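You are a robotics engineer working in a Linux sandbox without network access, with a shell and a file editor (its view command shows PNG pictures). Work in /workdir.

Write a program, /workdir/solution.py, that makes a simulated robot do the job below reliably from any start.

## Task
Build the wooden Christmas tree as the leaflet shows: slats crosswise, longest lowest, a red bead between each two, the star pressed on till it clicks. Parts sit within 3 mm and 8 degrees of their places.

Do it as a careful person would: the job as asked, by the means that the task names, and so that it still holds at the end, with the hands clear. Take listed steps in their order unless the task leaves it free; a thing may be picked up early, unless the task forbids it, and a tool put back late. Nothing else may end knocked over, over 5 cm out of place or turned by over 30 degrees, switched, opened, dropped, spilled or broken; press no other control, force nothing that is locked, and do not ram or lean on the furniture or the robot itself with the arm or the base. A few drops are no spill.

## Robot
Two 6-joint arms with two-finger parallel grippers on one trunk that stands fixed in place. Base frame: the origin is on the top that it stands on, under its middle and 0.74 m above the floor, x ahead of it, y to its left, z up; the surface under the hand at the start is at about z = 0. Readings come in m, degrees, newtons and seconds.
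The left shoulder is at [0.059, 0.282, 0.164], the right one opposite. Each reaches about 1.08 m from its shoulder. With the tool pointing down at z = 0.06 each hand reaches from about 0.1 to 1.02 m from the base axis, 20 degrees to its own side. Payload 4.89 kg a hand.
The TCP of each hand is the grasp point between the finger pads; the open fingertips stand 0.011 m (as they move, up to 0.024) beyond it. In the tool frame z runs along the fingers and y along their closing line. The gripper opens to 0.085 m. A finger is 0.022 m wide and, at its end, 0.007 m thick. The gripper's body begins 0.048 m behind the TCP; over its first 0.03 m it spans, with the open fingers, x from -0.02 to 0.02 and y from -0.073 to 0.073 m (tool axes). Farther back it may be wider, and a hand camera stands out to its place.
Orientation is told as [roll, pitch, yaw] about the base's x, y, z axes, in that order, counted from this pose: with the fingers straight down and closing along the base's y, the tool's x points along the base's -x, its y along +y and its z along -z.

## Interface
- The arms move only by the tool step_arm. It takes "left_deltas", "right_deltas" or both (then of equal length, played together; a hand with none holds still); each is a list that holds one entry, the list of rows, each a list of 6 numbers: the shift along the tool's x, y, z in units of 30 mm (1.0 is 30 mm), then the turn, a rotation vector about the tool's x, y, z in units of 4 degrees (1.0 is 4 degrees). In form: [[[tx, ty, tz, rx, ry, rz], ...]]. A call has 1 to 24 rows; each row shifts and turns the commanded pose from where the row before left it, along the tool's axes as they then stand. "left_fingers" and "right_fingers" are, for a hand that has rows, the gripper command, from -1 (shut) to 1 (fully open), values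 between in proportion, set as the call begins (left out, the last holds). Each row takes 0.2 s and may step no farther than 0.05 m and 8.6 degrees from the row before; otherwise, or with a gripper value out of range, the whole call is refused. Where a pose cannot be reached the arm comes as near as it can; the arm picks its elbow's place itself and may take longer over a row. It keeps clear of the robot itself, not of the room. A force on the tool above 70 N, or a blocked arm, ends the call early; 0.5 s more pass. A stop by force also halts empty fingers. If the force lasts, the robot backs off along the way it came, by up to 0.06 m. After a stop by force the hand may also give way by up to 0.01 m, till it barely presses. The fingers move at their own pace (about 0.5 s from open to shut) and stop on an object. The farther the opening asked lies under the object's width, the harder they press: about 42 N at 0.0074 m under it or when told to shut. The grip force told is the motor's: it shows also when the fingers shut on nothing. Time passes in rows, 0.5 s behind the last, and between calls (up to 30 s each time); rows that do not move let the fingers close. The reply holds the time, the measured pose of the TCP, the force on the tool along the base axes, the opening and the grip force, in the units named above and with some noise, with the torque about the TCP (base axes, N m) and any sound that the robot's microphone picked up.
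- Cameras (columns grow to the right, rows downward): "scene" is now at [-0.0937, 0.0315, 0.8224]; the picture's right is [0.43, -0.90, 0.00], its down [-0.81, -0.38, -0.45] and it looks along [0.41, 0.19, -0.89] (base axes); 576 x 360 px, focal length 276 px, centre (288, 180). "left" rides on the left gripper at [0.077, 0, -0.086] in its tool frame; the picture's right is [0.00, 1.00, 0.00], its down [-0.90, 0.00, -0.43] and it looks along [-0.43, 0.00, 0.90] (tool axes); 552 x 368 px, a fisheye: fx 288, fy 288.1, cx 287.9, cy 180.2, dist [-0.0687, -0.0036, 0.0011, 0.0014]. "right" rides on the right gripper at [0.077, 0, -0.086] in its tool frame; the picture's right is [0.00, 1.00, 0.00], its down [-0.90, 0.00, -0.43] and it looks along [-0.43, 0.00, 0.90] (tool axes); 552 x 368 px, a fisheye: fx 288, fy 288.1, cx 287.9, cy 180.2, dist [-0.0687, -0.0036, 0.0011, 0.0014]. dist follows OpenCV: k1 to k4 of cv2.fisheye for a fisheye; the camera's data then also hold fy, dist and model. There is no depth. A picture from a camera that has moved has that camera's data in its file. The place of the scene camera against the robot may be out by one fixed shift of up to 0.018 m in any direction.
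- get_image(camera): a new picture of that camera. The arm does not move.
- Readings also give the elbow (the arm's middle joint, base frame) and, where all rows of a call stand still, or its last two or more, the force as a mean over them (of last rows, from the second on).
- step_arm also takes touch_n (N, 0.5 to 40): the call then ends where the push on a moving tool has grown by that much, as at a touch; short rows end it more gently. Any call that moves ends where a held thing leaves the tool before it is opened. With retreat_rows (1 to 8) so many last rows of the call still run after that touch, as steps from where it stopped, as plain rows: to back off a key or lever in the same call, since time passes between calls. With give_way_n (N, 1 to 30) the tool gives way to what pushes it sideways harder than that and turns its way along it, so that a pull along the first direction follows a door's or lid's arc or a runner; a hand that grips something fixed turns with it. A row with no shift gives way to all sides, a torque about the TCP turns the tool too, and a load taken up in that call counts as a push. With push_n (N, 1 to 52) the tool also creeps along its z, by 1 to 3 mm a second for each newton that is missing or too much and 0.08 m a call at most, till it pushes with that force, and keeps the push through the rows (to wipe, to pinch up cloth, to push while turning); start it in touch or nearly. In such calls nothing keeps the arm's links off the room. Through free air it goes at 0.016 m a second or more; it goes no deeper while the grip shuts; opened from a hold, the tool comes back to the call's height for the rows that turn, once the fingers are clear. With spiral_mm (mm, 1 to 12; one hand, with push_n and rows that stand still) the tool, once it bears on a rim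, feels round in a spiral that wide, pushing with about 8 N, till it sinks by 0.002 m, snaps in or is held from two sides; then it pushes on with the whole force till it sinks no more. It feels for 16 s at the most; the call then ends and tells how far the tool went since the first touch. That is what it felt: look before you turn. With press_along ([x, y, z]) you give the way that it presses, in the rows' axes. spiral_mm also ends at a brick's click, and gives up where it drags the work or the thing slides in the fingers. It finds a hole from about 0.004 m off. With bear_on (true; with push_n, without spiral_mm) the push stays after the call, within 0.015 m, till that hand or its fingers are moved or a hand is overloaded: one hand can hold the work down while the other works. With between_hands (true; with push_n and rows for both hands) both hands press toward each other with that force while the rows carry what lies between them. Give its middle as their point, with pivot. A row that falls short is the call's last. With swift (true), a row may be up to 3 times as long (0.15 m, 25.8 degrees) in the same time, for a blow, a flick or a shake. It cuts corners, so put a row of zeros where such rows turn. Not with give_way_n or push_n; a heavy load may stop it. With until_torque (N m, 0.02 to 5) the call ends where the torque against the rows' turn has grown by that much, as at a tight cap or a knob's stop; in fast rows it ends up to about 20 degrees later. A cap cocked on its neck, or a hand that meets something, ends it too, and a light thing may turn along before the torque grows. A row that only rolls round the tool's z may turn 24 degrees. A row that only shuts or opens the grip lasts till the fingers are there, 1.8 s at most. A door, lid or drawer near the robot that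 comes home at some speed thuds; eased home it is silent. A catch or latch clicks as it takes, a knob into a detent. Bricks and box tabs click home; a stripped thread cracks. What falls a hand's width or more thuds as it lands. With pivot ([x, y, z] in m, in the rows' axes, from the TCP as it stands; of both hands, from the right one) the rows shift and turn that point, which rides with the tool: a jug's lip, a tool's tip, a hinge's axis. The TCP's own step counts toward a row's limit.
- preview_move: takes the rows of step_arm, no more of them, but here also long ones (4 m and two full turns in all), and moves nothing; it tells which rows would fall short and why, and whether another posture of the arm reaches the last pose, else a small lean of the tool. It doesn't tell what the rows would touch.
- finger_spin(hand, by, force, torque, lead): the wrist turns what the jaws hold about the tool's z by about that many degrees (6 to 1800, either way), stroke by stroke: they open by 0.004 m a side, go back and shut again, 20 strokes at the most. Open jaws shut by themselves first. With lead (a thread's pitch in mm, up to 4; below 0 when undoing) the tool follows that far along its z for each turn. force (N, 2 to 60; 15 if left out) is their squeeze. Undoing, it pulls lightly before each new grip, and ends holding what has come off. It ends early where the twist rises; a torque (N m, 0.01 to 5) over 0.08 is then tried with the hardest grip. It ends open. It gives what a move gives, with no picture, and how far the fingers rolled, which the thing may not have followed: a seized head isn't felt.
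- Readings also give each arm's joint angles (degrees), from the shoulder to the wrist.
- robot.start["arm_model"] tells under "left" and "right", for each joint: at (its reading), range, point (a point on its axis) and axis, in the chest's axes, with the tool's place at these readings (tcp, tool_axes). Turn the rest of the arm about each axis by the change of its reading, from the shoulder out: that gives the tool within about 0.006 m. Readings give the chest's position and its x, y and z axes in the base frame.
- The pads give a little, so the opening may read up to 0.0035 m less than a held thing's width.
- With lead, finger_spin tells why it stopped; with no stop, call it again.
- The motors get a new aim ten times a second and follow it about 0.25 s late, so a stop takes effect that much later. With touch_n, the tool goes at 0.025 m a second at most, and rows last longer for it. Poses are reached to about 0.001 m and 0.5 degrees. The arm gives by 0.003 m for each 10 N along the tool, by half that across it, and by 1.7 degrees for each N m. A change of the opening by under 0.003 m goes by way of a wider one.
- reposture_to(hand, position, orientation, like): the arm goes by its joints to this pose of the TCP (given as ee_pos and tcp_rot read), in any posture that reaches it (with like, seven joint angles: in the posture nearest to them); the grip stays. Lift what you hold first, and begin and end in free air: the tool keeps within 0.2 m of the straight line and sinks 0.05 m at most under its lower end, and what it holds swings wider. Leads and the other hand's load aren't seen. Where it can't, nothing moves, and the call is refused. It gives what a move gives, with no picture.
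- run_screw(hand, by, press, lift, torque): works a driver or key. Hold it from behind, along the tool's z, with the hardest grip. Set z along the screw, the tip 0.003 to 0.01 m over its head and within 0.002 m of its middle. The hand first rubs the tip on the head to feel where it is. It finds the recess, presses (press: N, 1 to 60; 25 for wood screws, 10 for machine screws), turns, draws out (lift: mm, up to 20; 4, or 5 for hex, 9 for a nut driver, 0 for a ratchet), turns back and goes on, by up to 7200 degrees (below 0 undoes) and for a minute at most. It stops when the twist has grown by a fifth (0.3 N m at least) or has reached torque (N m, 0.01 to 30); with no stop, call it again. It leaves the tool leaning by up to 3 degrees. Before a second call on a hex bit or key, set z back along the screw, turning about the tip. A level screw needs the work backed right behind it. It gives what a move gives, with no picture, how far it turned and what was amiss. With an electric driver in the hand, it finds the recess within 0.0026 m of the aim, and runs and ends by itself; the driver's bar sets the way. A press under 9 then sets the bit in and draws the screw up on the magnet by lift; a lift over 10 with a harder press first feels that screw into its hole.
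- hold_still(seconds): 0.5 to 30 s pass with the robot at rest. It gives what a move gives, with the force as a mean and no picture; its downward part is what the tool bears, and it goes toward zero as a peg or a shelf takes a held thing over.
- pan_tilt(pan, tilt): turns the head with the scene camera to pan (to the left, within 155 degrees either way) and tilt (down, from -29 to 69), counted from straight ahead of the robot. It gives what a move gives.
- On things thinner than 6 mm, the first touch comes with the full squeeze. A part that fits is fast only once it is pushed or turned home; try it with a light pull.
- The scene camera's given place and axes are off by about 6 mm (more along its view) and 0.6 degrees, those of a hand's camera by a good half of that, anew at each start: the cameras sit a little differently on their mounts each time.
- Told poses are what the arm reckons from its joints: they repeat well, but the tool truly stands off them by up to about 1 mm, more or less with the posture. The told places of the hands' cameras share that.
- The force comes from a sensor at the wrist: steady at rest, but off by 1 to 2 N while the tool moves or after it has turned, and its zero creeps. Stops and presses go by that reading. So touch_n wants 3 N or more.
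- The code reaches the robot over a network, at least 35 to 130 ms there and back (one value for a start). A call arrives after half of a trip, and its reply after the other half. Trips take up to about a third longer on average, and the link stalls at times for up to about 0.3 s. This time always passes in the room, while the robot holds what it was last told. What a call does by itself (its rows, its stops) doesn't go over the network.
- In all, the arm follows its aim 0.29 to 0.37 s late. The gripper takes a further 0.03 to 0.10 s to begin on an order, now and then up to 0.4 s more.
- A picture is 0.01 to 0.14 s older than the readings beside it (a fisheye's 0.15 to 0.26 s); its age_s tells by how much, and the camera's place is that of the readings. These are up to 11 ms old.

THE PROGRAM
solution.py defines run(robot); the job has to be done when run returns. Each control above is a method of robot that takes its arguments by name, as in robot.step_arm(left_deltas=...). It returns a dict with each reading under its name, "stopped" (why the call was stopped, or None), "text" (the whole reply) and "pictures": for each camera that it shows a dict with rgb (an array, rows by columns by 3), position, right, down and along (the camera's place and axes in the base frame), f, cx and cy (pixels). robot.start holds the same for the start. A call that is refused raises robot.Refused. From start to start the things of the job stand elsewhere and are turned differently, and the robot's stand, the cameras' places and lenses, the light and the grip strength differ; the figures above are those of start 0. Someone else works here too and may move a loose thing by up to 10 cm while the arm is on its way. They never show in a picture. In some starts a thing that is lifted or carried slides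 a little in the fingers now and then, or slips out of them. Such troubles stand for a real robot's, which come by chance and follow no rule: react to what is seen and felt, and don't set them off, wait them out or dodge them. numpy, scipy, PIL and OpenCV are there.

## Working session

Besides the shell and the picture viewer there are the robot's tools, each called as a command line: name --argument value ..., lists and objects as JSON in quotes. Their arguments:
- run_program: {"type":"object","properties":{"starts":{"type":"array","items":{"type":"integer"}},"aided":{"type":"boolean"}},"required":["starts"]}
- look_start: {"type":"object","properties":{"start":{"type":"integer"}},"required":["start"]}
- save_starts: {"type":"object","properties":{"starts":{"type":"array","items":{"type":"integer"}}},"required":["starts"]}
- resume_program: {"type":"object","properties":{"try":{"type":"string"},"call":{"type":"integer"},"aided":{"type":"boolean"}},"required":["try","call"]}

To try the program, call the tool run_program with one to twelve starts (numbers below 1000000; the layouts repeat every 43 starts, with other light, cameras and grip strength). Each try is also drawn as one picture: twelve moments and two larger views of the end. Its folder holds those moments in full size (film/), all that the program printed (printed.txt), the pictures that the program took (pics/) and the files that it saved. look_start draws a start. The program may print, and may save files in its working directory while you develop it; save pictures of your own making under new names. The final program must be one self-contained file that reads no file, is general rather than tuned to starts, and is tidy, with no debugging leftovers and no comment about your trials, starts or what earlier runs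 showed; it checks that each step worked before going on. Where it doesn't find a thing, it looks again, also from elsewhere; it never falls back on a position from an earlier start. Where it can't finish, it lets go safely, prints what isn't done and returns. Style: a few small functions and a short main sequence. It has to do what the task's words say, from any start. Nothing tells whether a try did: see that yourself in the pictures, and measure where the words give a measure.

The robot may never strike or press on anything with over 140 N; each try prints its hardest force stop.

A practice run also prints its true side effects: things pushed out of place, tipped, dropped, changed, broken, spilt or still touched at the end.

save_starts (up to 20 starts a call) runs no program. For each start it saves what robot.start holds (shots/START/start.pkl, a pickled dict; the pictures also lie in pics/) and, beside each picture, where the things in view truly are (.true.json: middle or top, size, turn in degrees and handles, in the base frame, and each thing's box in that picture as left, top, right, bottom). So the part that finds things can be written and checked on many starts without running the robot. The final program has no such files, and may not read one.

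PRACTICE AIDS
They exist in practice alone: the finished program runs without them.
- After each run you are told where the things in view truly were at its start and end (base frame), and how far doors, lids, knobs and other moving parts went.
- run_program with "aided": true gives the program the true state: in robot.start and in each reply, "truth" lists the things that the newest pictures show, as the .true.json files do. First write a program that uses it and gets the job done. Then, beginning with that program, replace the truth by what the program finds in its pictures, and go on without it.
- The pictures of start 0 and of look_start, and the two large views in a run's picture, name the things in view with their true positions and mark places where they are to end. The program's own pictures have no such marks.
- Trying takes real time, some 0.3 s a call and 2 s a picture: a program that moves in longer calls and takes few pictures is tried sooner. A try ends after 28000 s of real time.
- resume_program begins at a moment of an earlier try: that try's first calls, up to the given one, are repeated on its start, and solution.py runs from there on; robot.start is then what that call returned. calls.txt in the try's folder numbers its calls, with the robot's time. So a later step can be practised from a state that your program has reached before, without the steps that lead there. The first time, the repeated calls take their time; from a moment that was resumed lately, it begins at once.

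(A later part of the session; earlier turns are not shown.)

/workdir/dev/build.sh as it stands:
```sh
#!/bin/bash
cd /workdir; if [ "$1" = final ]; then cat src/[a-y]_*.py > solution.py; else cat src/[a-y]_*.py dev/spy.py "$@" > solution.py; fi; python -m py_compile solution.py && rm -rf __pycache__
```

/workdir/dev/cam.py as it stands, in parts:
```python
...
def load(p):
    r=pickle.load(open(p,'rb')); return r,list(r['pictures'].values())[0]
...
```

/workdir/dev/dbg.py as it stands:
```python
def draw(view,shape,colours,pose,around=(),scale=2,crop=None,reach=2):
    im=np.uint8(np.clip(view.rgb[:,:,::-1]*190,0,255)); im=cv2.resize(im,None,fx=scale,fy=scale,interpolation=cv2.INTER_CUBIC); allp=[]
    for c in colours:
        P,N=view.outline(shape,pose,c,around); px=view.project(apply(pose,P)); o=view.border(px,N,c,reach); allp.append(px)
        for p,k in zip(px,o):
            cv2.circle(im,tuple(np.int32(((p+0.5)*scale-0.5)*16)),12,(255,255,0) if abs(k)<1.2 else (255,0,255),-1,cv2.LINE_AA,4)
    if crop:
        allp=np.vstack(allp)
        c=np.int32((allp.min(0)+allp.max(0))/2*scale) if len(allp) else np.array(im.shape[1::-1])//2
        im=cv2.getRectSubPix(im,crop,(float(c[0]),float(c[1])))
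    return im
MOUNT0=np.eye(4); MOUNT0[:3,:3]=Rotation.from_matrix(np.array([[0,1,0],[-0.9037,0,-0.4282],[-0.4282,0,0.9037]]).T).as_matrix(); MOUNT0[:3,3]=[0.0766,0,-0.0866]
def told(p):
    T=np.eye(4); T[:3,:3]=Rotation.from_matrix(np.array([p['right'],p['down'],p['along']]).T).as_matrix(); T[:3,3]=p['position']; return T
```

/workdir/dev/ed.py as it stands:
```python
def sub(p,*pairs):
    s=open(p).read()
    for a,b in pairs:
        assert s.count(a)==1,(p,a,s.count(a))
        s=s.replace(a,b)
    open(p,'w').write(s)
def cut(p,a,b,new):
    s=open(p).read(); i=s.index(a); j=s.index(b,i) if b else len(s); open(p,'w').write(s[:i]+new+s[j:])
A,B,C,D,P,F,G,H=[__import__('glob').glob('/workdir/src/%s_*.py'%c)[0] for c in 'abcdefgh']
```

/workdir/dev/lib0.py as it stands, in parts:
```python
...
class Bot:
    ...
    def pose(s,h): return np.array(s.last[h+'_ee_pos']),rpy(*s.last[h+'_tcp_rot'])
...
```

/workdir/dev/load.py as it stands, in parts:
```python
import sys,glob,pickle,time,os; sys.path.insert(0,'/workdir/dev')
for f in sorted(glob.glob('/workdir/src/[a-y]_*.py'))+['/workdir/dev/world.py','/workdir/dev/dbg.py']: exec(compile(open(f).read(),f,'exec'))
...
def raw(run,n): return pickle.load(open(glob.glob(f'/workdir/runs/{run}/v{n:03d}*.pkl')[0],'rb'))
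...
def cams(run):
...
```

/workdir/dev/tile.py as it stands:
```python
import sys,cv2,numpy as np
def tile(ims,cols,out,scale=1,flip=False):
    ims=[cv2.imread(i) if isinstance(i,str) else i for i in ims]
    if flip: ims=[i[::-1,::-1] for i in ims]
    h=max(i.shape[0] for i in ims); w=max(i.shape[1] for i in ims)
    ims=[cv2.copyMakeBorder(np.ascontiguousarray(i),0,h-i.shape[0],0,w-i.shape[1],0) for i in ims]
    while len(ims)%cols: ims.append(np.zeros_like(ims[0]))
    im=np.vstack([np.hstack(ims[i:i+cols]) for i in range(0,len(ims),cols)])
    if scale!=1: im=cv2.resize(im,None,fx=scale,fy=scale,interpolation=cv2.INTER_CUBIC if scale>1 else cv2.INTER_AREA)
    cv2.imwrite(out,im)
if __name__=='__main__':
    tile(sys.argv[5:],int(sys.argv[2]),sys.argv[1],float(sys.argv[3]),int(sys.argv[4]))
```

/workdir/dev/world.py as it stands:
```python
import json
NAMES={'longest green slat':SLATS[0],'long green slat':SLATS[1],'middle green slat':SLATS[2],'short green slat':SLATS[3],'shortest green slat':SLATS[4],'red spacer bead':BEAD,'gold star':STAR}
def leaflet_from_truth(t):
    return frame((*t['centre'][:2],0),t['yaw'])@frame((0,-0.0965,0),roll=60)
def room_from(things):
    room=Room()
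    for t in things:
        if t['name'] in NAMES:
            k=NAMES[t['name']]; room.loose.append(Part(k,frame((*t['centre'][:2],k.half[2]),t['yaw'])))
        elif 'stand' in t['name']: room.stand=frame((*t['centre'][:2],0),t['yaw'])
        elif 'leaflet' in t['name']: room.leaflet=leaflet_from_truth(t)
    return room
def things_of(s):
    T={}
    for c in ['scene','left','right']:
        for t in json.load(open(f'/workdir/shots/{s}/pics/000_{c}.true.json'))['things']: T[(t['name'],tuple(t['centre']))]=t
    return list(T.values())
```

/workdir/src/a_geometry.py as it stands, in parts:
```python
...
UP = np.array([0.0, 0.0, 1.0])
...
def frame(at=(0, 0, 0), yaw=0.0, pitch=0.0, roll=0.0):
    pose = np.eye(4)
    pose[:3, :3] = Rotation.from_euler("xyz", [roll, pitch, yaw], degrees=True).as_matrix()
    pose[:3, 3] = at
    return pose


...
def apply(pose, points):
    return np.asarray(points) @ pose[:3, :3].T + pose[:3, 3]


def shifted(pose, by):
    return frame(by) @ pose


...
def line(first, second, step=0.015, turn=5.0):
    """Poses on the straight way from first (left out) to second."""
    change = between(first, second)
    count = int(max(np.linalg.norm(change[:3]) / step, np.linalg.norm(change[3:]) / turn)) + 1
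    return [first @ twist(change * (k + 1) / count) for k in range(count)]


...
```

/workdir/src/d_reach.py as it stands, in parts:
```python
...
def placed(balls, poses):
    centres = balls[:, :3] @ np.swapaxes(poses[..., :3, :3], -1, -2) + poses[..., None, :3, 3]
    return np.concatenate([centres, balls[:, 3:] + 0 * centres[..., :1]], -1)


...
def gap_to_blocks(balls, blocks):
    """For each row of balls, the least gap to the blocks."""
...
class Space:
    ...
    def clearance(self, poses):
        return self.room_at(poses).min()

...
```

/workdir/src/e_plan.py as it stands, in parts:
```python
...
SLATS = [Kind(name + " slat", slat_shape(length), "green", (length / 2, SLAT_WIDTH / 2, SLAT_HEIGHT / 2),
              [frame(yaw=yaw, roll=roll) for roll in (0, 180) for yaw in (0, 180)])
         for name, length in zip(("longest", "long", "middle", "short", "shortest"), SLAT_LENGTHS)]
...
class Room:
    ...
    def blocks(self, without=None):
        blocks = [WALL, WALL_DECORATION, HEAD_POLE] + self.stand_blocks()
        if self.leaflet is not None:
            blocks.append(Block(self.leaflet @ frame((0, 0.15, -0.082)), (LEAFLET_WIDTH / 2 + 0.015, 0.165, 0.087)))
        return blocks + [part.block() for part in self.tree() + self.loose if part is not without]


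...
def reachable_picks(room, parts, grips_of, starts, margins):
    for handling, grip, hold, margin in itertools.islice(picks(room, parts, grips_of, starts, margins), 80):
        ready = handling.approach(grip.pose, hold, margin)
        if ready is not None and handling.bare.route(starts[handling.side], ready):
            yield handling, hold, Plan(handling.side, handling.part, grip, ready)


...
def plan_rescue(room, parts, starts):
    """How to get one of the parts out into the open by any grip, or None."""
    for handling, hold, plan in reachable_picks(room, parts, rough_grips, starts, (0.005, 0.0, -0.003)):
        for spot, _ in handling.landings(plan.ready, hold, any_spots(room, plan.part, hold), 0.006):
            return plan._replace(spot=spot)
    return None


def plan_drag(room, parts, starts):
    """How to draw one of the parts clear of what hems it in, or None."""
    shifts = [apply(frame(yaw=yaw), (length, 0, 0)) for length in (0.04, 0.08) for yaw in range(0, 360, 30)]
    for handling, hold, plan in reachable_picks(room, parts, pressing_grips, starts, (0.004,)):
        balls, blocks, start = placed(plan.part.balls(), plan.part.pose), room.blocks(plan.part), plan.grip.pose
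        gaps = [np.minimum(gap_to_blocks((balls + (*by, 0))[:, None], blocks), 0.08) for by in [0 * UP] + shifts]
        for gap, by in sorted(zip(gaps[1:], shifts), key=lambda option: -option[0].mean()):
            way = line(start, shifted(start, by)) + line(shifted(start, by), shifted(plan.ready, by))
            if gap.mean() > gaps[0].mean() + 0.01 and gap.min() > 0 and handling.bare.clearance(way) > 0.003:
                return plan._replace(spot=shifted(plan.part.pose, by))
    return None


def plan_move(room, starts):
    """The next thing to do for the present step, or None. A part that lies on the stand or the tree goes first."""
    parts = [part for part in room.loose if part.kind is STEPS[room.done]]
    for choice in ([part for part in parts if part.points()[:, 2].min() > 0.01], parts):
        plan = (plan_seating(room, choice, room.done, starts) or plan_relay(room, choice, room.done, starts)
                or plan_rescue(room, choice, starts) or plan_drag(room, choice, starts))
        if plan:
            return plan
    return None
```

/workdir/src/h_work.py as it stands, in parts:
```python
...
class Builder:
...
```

```bash
cd /workdir && export OMP_NUM_THREADS=1 && python - <<'EOF'
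import sys; sys.path.insert(0,'/workdir/dev')
from ed import *
cut(P,'def plan_drag(','def plan_move','''def gaps_after(room, part, by):
    """The gaps all round a part, once it is shifted."""
    balls = placed(part.balls(), shifted(part.pose, by))
    return np.minimum(gap_to_blocks(balls[:, None], room.blocks(part)), 0.08)


def topplings(room, part):
    """For a slat that stands on its edge on the table, the shifts of its top that lay it flat."""
    on_edge = part.kind in SLATS and abs(part.pose[2, 1]) > 0.9 and part.pose[2, 3] < 0.025
    return [side * part.pose[:3, 2] * (0.04, 0.04, 0) for side in (-1, 1) if on_edge]


def freeings(room, part):
    """The shifts that bring a part away from what hems it in."""
    shifts = [apply(frame(yaw=yaw), (length, 0, 0)) for length in (0.04, 0.08) for yaw in range(0, 360, 30)]
    return [by for by in shifts if gaps_after(room, part, by).mean() > gaps_after(room, part, 0 * UP).mean() + 0.01]


def plan_drag(room, parts, starts, shifts_of):
    """How to draw one of the parts along by one of its shifts, or None."""
    for part in parts:
        shifts = [by for by in shifts_of(room, part) if gaps_after(room, part, by).min() > 0]
        shifts.sort(key=lambda by: -gaps_after(room, part, by).mean())
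        for handling, _, plan in reachable_picks(room, [part] if shifts else [], pressing_grips, starts, (0.004,)):
            for by in shifts:
                end = shifted(plan.grip.pose, by)
                if handling.bare.clearance(line(plan.grip.pose, end) + line(end, shifted(plan.ready, by))) > 0.003:
                    return plan._replace(spot=shifted(part.pose, by))
    return None


''')
sub(P,('''                or plan_rescue(room, choice, starts) or plan_drag(room, choice, starts))''','''                or plan_drag(room, choice, starts, topplings) or plan_rescue(room, choice, starts)
                or plan_drag(room, choice, starts, freeings))'''))
EOF
grep -n -A8 "^DROP shortest" runs/015_start13/log.txt | cut -c1-150; grep -A22 "^STEP 0 longest slat left RELAY" runs/015_start13/log.txt | cut -c1-220 | head -30; cat > dev/mkresume.py <<'EOF'
"""usage: mkresume.py run picture-number [done] -> dev/resume.py presets the builder's knowledge"""
import sys; sys.path.insert(0,'/workdir/dev')
exec(open('/workdir/dev/load.py').read())
run,n=sys.argv[1],int(sys.argv[2]); d=raw(run,n); C=cams(run)
A=lambda x:'np.array(%r)'%np.array(x).tolist()
open('/workdir/dev/resume.py','w').write(f'''
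_bi2=Builder.__init__
def _init2(s,r):
    _bi2(s,r); s.room.stand={A(d['stand'])}; s.room.leaflet={A(d['leaflet'])}; s.room.done={d['done']}
    s.arms[1].mount,s.arms[1].white={A(C['left'][0])},{A(C['left'][1])}
    s.arms[-1].mount,s.arms[-1].white={A(C['right'][0])},{A(C['right'][1])}
Builder.__init__=_init2
''')
EOF
```

```text
545:DROP shortest slat [442.  81. 225.]
546-  #420 1077s r _step_arm n=2 fingers=0.13 p[441.6  80.9 224.9] r[  0 -20  97] F[ 0.7 -0.7 -1. ] g48.5  {'heard': 'thud'}
547-  #421 1078s r _step_arm n=2  p[441.6  80.9 224.9] r[  0 -20  97] F[ 1.1 -0.9 -0.8] g48.5  
548-  #422 1079s r _step_arm n=3 fingers=0.11 p[441.6  80.9 224.9] r[  0 -20  97] F[ 0.9 -1.  -1. ] g47.4  
549-PRINT Setback: the shortest slat slipped out of the fingers.
550-  #423 1085s r _step_arm n=24  p[ 397.2 -238.9  385. ] r[0 7 7] F[ 0.1 -0.2  0.8] g47.4  
551-  #424 1086s r _step_arm n=2  p[ 380.1 -250.   399.7] r[ 0 10  0] F[0.  0.3 1.8] g47.4  
552-  #425 1088s r _step_arm n=3 fingers=1 p[ 380.2 -250.1  399.8] r[ 0 10  0] F[-0.1  0.6  2. ] g85.1  
553-  #426 picture v113 survey
```

```bash
cd /workdir && export OMP_NUM_THREADS=1 && grep -A28 -m1 "^STEP 0 longest slat.*RELAY" runs/015_start13/log.txt | cut -c1-220; grep "^STEP 0\|^DROP l" runs/015_start13/log.txt; python dev/mkresume.py 015_start13 113 && dev/build.sh dev/resume.py
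```

```text
STEP 0 longest slat left  open 47 polar [  4.2 385.   73.2  88.3 -30.    0. ] grip [-22.    0.   21.1]
DROP longest slat [318. 266. 320.]
STEP 0 longest slat left  open 47 polar [  38.7  342.9   73.2 -104.9  -30.     0. ] grip [22.  -0.  21.1]
```

resume_program --try "015_start13" --call 422 --aided true

```text
start 13: the program ran to its end; ended at 1376 s after 102 calls; force stops 0; side effects: none; picture: runs/016_start13/film.png
truly, at the start (base frame, m): log tree stand middle [0.278, 0.271, 0.114], turned 119.0 degrees; longest green slat middle [0.446, 0.457, 0.007], turned -88.0 degrees; red spacer bead middle [0.197, 0.116, 0.011], turned 152.0 degrees; long green slat middle [0.271, 0.503, 0.007], turned -96.0 degrees; red spacer bead middle [0.259, 0.059, 0.011], turned -91.0 degrees; middle green slat middle [0.37, 0.545, 0.007], turned 80.0 degrees; red spacer bead middle [0.353, 0.089, 0.011], turned -89.0 degrees; short green slat middle [0.566, 0.108, 0.007], turned -72.0 degrees; red spacer bead middle [0.341, 0.0, 0.011], turned -29.0 degrees; shortest green slat middle [0.455, -0.184, 0.007], turned -116.0 degrees; gold star middle [0.422, -0.039, 0.04], turned -92.0 degrees; slat tree leaflet middle [0.636, 0.454, 0.133], turned -95.0 degrees
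truly, at the end (base frame, m): log tree stand middle [0.278, 0.268, 0.114], turned 117.0 degrees; longest green slat middle [0.278, 0.268, 0.073], turned 115.0 degrees; red spacer bead middle [0.277, 0.268, 0.191], turned 47.0 degrees; long green slat middle [0.278, 0.268, 0.106], turned 29.0 degrees; middle green slat middle [0.277, 0.268, 0.14], turned -63.0 degrees; short green slat middle [0.277, 0.268, 0.174], turned 26.0 degrees; shortest green slat middle [0.278, 0.268, 0.208], turned 116.0 degrees; gold star middle [0.278, 0.268, 0.256], turned -64.0 degrees
The tree is built and the star has clicked on.
```

```bash
cd /workdir && grep -v "survey$" runs/016_start13/log.txt | cut -c1-200 | sed -n 22,60p
```

```text
  #31 1168s r travel n=21  p[ 469.5 -286.5  772.4] r[  0 -60   0] F[-1.6 -0.5  0. ] g85.1  
  #32 1173s l travel n=24  p[545.  138.9 455.3] r[  0  -6 -23] F[-2.6  0.3 -5.6] g85.1  
  #33 1175s l travel n=7  p[549.8  99.8 400. ] r[  0  10 -30] F[-2.8  0.4 -5. ] g85.1  
  #35 1179s l travel n=14  p[250.1 100.3 400. ] r[  0  25 -40] F[-2.5  1.  -4.9] g85.1  
  #37 1185s l travel n=24  p[506.9 445.4 399.7] r[  0  21 -10] F[-2.1  1.5 -4.2] g85.1  
  #38 1187s l travel n=9  p[499.7 600.4 399.8] r[ 0 20  0] F[-0.8  1.  -3.9] g85.1  
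     FIT sits [ 2.3 -1.7 -5.3 -0.1  0.3 -3.2] q0.07 ERR [-152.4  181.3  185.2] yaw 22.3 tilt 0.3/90
SURVEY 34s stand [277.1 267.5] 117 leaflet [537.4 457.4] star [423. -39.  40.] 90; shortest slat [431.  89.  19.] -86 FALLEN
TRUTH shortest slat [430.  89.  18.] y-89 t90; gold star [422. -39.  40.] y-92 t0
STEP 8 shortest slat right RELAY [471.  92.] open 2 polar [ 42.9 629.5 141.2   2.1  -0.    0. ] grip [-18.6 -43.8  -1.4]
  #40 1216s l travel n=24  p[528.2 357.5 585.9] r[  0 -30   0] F[-2.1 -1.6 -5.9] g85.1  
  #41 1220s l travel n=15  p[470.2 286.7 772.9] r[  0 -60   0] F[-2.7 -3.  -5.8] g85.1  
  #42 1226s r travel n=24 fingers=-0.95 p[503.7 -66.5 402.4] r[  0 -26  26] F[-0.8 -0.2  0.2] g1.9  
  #43 1230s r travel n=18 fingers=-0.95 p[428.9 107.9 174.4] r[ 0  0 45] F[ 0.2 -0.1  0.2] g1.9  
  #44 picture v014 sight_part
     FIT lying shortest slat [ 0.6  0.  -1.9  0.1  2.9  0.1] q0.88 ERR [-0.8 -0.5  0.9] yaw 0.1 tilt 88.2/90
  #45 1235s r drag n=21 touch_n=4 p[428.7 107.7  71.2] r[ 0  0 45] F[0.  0.6 0.3] g1.9  
  #46 1238s r drag n=9 touch_n=4 p[428.5 107.4  59.7] r[ 0  0 45] F[ 0.4 -0.2  0.9] g1.9  9 (right hand): TOUCH now lies on the row's line, as far along as the tool got 
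  #47 1242s r press n=20 push_n=6 p[470.  111.5  50.1] r[ 0  0 45] F[ 0.3  0.  -0.2] g1.9  
     TEXT 
  #48 1245s r drag n=8  p[470.2 111.5 159.7] r[ 0  0 45] F[ 0.2  0.2 -1. ] g1.9  
  #49 1250s r travel n=24  p[ 396.4 -231.5  380.6] r[0 9 4] F[-0.3  0.4  0.6] g1.9  
  #50 1251s r travel n=2  p[ 381.2 -249.   399.3] r[ 0 10  0] F[ 0.   0.  -0.1] g1.9  
  #51 1253s r set_fingers n=3 fingers=1 p[ 381.  -248.8  399.6] r[ 0 10  0] F[-0.1  0.2 -0.2] g85.1  
  #53 1256s r travel n=9  p[320.3 -99.7 399.6] r[ 0 10  0] F[-0.6 -0.8  0.8] g85.1  
  #55 1259s r travel n=10  p[360.1  59.5 400.4] r[ 0 10 15] F[-0.4 -0.3 -0.3] g85.1  
  #57 1265s r travel n=24  p[ 488.1 -186.8  599.6] r[  0 -34   6] F[-1.1  0.2 -0.5] g85.1  
  #58 1269s r travel n=14  p[ 470.3 -286.3  772.6] r[  0 -60   0] F[-0.9 -0.2 -0.8] g85.1  
  #59 1274s l travel n=23  p[419.7 200.1 400.3] r[ 0  0 25] F[-0.3  1.  -2.9] g85.1  
  #61 1277s l travel n=8  p[330.  259.4 400.1] r[ 0 10 15] F[-0.7  0.8 -3.4] g85.1  
  #63 1280s l travel n=13  p[359.4 420.  400.1] r[ 0 10  0] F[-1.7  0.4 -4.9] g85.1  
SURVEY 7s stand [276.7 267.9] 116 leaflet [534.8 464.4] star [422. -38.  40.] 90; shortest slat [446.  91.   6.] 96
TRUTH shortest slat [446.  91.   7.] y-85 t180; gold star [422. -39.  40.] y-92 t0
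STEP 8 shortest slat left  open 47 polar [-14.6 422.9  91.  -68.8 -20.    0. ] grip [10.   0.  21.1]
  #65 1292s l travel n=24 fingers=0.11 p[440.6 138.4 257.6] r[  0 -20 -83] F[-5.1 -1.1 -9.8] g47.4  
  #66 1294s l travel n=4 fingers=0.11 p[440.8 138.4 130.8] r[  0 -20 -83] F[-5.1 -1.2 -9.6] g47.4  
  #67 picture v021 sight_part
     FIT lying shortest slat [-1.8 -0.5  0.   0.   0.  -1.1] q0.94 ERR [ 0.8 -1.3 -0.5] yaw 0.5 tilt 0.0/180
  #68 1299s l pick_up n=23 touch_n=6 p[444.8  99.5  28. ] r[  0 -20 -84] F[-1.  -0.6 -0.2] g47.4  
```

View /workdir/runs/016_start13/film.png

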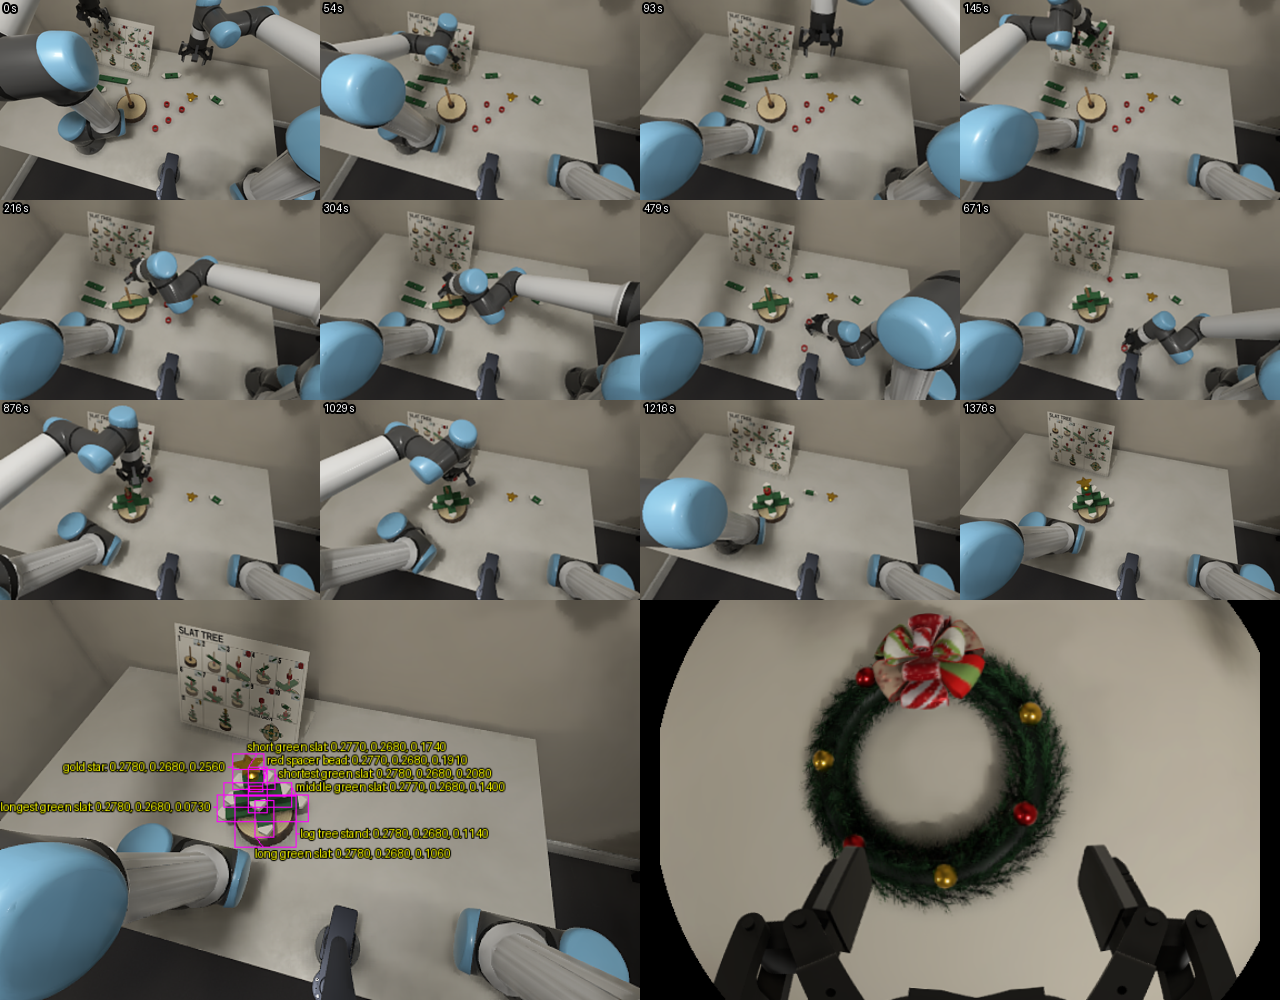

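```bash
cd /workdir && export OMP_NUM_THREADS=1 && python dev/mkresume.py 013_start13 10 && dev/build.sh dev/resume.py
```

```text
(no output)
```

resume_program --try "013_start13" --call 31 --aided true

```text
start 13: the program ran to its end; ended at 724 s after 247 calls; force stops 0; side effects: none; picture: runs/017_start13/film.png
truly, at the start (base frame, m): log tree stand middle [0.278, 0.271, 0.114], turned 119.0 degrees; longest green slat middle [0.446, 0.457, 0.007], turned -88.0 degrees; red spacer bead middle [0.197, 0.116, 0.011], turned 152.0 degrees; long green slat middle [0.271, 0.503, 0.007], turned -96.0 degrees; red spacer bead middle [0.259, 0.059, 0.011], turned -91.0 degrees; middle green slat middle [0.37, 0.545, 0.007], turned 80.0 degrees; red spacer bead middle [0.353, 0.089, 0.011], turned -89.0 degrees; short green slat middle [0.566, 0.108, 0.007], turned -72.0 degrees; red spacer bead middle [0.341, 0.0, 0.011], turned -29.0 degrees; shortest green slat middle [0.455, -0.184, 0.007], turned -116.0 degrees; gold star middle [0.422, -0.039, 0.04], turned -92.0 degrees; slat tree leaflet middle [0.636, 0.454, 0.133], turned -95.0 degrees
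truly, at the end (base frame, m): log tree stand middle [0.278, 0.27, 0.114], turned 118.0 degrees; longest green slat middle [0.278, 0.27, 0.073], turned -152.0 degrees; long green slat middle [0.278, 0.27, 0.106], turned 118.0 degrees; middle green slat middle [0.278, 0.27, 0.14], turned 29.0 degrees; short green slat middle [0.278, 0.27, 0.174], turned 118.0 degrees; shortest green slat middle [0.278, 0.27, 0.208], turned -152.0 degrees; gold star middle [0.278, 0.27, 0.256], turned 28.0 degrees
The tree is built and the star has clicked on.
```

```bash
cd /workdir && grep -v "survey$" runs/017_start13/log.txt | cut -c1-200 | sed -n 10,60p; grep "STEP\|PRINT\|sight_post" runs/017_start13/log.txt | cut -c1-150
```

```text
  #14 110s l travel n=8  p[330.7 259.9 399.6] r[ 0 10 15] F[-2.1  0.7 -6. ] g85.1  
  #16 113s l travel n=9  p[360.  420.1 399.9] r[ 0 10  0] F[-3.8  0.3 -6.8] g85.1  
SURVEY 7s stand [278.2 272.2] 40 leaflet [532.5 463.2] bead [196. 115.  10.] 0; bead [257.  58.  10.] 0; bead [353.  90.  10.] 0; bead [340.  -0.  10.] 0; shortest slat [ 453. -185.    6.] 63; middle 
STEP 0 longest slat left RELAY [446.5 394.2] open 2 polar [ 15.3 431.8 116.3  -0.3  -0.    0. ] grip [-30.    0.   31.8]
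  #18 123s l travel n=13 fingers=-0.95 p[511.7 404.5 148. ] r[ 0  0 15] F[-3.4  0.8 -5.3] g2.2  
  #19 picture v007 sight_part
     FIT lying longest slat [-0.5  0.7  0.   0.   0.  -0.2] q0.92 ERR [ 1.   0.8 -0.5] yaw -0.6 tilt 0.0/0
  #20 128s l drag n=21 touch_n=4 p[511.9 404.8  47.3] r[ 0  0 15] F[0.  0.6 0.1] g2.2  
  #21 130s l drag n=9 touch_n=4 p[511.6 404.7  37.1] r[ 0  0 15] F[-0.2 -1.   0.5] g2.2  8 (left hand): TOUCH now lies on the row's line, as far along as the tool got 
  #22 135s l press n=20 push_n=6 p[444.2 365.   36.9] r[ 0  0 15] F[1.7 0.5 3.7] g1.9  
     TEXT 
  #23 138s l drag n=8  p[443.4 364.7 144.9] r[ 0  0 15] F[-0.2 -0.8 -0.1] g2.2  
  #24 143s l travel n=24  p[474.  294.  716.7] r[  0 -55   1] F[-1.9 -3.4 -2.1] g2.2  
  #25 144s l travel n=2  p[470.  286.2 772.4] r[  0 -60   0] F[-1.2 -3.  -2.7] g2.2  
  #26 149s r travel n=20  p[ 378.8 -250.3  400. ] r[ 0 10  0] F[ 0.   0.8 -0.1] g85.1  
  #28 152s r travel n=9  p[ 319.1 -100.1  400.3] r[ 0 10  0] F[0.1 0.4 0.1] g85.1  
  #30 155s r travel n=10  p[359.2  60.1 400.7] r[ 0 10 15] F[ 0.2 -0.3 -0.2] g85.1  
  #32 161s r travel n=24  p[ 487.7 -186.6  599.7] r[  0 -34   6] F[-0.2  0.6 -1.2] g85.1  
  #33 165s r travel n=14  p[ 469.7 -286.7  772.9] r[  0 -60   0] F[-1.  0. -1.] g85.1  
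  #34 170s l travel n=23  p[420.6 199.9 399.8] r[ 0  0 25] F[0.  0.2 0.9] g2.2  
  #35 172s l set_fingers n=3 fingers=1 p[420.6 200.  399.7] r[ 0  0 25] F[-0.2  0.   1.4] g84.7  
  #37 174s l travel n=8  p[329.9 260.  399.3] r[ 0 10 15] F[ 0.3  0.4 -0.3] g84.7  
  #39 177s l travel n=9  p[360.  419.9 399.4] r[ 0 10  0] F[-0.3  0.2 -0.7] g84.7  
SURVEY 7s stand [279.7 271.1] 28 leaflet [535.3 464. ] bead [354.  90.  10.] 0; shortest slat [ 453. -185.    6.] 63; bead [195. 115.  10.] 0; middle slat [372. 546.   6.] 80; bead [339.  -0.  10.] 0;
STEP 0 longest slat right  open 47 polar [ 48.9 751.1  48.2  40.7 -40.    0. ] grip [-10.   -0.   20.3]
  #41 189s l travel n=23  p[469.9 284.4 772.7] r[  0 -60   0] F[-2.2 -3.7 -3.4] g84.7  
  #42 195s r travel n=24 fingers=0.11 p[551.4  17.7 425. ] r[  0 -50  47] F[ 0.3 -0.8 -1.5] g47.4  
  #43 200s r travel n=22 fingers=0.11 p[454.3 318.2 110. ] r[  0 -40  90] F[ 0.9 -0.8 -1.9] g47.4  
  #44 picture v014 sight_part
     FIT lying longest slat [-1.5  1.6  0.   0.   0.  -0.2] q0.90 ERR [ 0.4 -0.8 -0.5] yaw 0.4 tilt 0.0/0
  #45 205s r pick_up n=22 touch_n=6 p[453.3 387.7  27.5] r[  0 -40  89] F[-0.4 -0.7 -0.1] g47.4  
  #46 picture v015 sight_part
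     FIT lying longest slat [0.8 0.7 0.  0.  0.  0.1] q0.81 ERR [-0.2 -0.  -0.5] yaw 0.6 tilt 0.0/0
  #47 206s r pick_up n=1 touch_n=6 p[452.3 388.2  27.5] r[  0 -40  89] F[ 0.7  0.1 -0.2] g47.4  
  #48 208s r set_fingers n=3 fingers=-1 p[452.1 388.2  27.6] r[  0 -40  90] F[ 0.8  0.6 -0.4] g35.9  
  #49 210s r pick_up n=8  p[451.4 317.9 112.1] r[  0 -40  90] F[ 0.   0.8 -0.9] g35.9  
  #50 216s r travel n=24  p[313.6 245.6 320.8] r[  0 -40  35] F[ 0.   1.3 -0.2] g35.9  
  #51 218s r travel n=5  p[294.2 222.6 276.8] r[  0 -40  28] F[-0.4  1.3  0.6] g35.9  
  #52 picture v016 sight_load
     FIT held [ 0.5 -0.  -6.5 -0.   1.7  0.1] q0.96 ERR [ 0.4 -0.6 -1.1] yaw -0.2 tilt 2.0/2
  #53 221s r travel n=12  p[247.3 310.8 277.4] r[  0 -40  28] F[-0.6  1.2 -0.1] g35.9  
  #54 picture v017 sight_load
     FIT held [ 0.1 -0.  -0.  -0.  -0.   0. ] q0.81 ERR [-0.3 -0.3 -0.4] yaw -0.0 tilt 1.5/1
     FIT sight_post [-1.8 -0.4 -0.7  0.   0.   0.4] q0.88 ERR [ 0.2 -1.1] yaw -0.9 tilt 0.0/0
  #55 224s r mount n=8  p[268.1 264.5 262.7] r[  0 -41  28] F[-0.4  1.1  0.9] g35.9  
  #56 229s r lower n=21 touch_n=9 p[268.6 264.7 238.1] r[  0 -42  28] F[-0.6 -0.6 -1.2] g35.9  
  #57 234s r lower n=24 touch_n=10 p[268.6 264.6 119.2] r[  0 -42  28] F[-0.5  0.6  0.2] g35.9  
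  #58 236s r lower n=3 touch_n=10 p[267.9 264.8 103.8] r[  0 -42  28] F[ 0.8  0.1 -0.1] g35.9  
  #59 238s r lower n=12 touch_n=4 p[268.4 264.8  98.4] r[  0 -42  28] F[-0.6 -0.2  0.6] g35.9  9 (right hand): TOUCH now lies on the row's line, as far along as the tool got 
     LOWERED True [0.1 0.3 0.1]
  #60 240s r set_fingers n=3 fingers=0.11 p[268.4 264.8  98.4] r[  0 -42  28] F[-0.7 -0.1 -0.2] g47.4  
STEP 0 longest slat left RELAY [446.5 394.2] open 2 polar [ 15.3 431.8 116.3  -0.3  -0.    0. ] grip [-30.    0.   31.8]
STEP 0 longest slat right  open 47 polar [ 48.9 751.1  48.2  40.7 -40.    0. ] grip [-10.   -0.   20.3]
     FIT sight_post [-1.8 -0.4 -0.7  0.   0.   0.4] q0.88 ERR [ 0.2 -1.1] yaw -0.9 tilt 0.0/0
STEP 1 bead left  open 44 polar [-31.  255.3  48.5   1.  -40.    0. ] grip [-9.5  5.5 16.6]
     FIT sight_post [ 1.   0.5  0.3  0.   0.  -1.3] q0.90 ERR [ 0.9 -0.2] yaw -2.2 tilt 0.0/0
STEP 2 long slat left  open 47 polar [  69.6  291.4   73.2 -165.2  -30.     0. ] grip [22.  -0.  21.1]
     FIT sight_post [-0.4  1.   0.2  0.   0.   1.1] q0.94 ERR [-0.9  0.5] yaw -1.1 tilt 0.0/0
STEP 3 bead right  open 44 polar [ 62.6 370.7  48.5  -2.6 -40.   -0. ] grip [-5.5 -9.5 16.6]
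     FIT sight_post [-0.8 -1.6 -0.3  0.   0.   4. ] q0.88 ERR [-0.8 -1.2] yaw 2.9 tilt 0.0/0
STEP 4 middle slat left  open 47 polar [ 31.5 262.7  91.   48.6 -20.    0. ] grip [-22.    0.   21.1]
     FIT sight_post [ 1.3  0.3  0.3  0.   0.  -3. ] q0.80 ERR [1.1 0.6] yaw 0.9 tilt 0.0/0
STEP 5 bead right  open 44 polar [ 39.4 350.9  73.5   5.6 -30.    0. ] grip [-7.8 -7.8 17.4]
     FIT sight_post [-1.7 -0.6 -0.5  0.   0.  -0.8] q0.92 ERR [-0.1 -0.6] yaw -0.9 tilt 0.0/0
STEP 6 short slat left  open 47 polar [-10.2 512.   91.  -62.9 -20.    0. ] grip [10.  -0.  21.1]
     FIT sight_post [1.  1.7 0.5 0.  0.  0.1] q0.88 ERR [-0.   1.3] yaw -0.8 tilt 0.0/0
STEP 7 bead right  open 44 polar [ 51.  403.3  91.3   9.  -20.    0. ] grip [-5.5 -9.5 17.4]
     FIT sight_post [-1.  -1.8 -0.   0.   0.  -0.3] q0.95 ERR [-0.  -0.7] yaw -1.1 tilt 0.0/0
STEP 8 shortest slat right  open 47 polar [  2.9 358.9  91.   60.6 -20.    0. ] grip [-10.   -0.   21.1]
     FIT sight_post [-0.   0.2  0.   0.   0.   0.4] q0.92 ERR [-0.1 -0.6] yaw -0.7 tilt 0.0/0
STEP 9 star left  open 34 polar [-38.3 568.4 124.  -49.2  -0.   -0. ] grip [ 0. -0.  6.]
     FIT sight_post [1.  0.5 0.3 0.  0.  0.2] q0.96 ERR [0.5 0.3] yaw 0.5 tilt 0.0/0
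PRINT The tree is built and the star has clicked on.
```

```bash
cd /workdir && dev/build.sh && tail -3 solution.py
```

```text
_run=run
def run(robot):
    global SPY; SPY=Spy(robot); _run(SPY)
```

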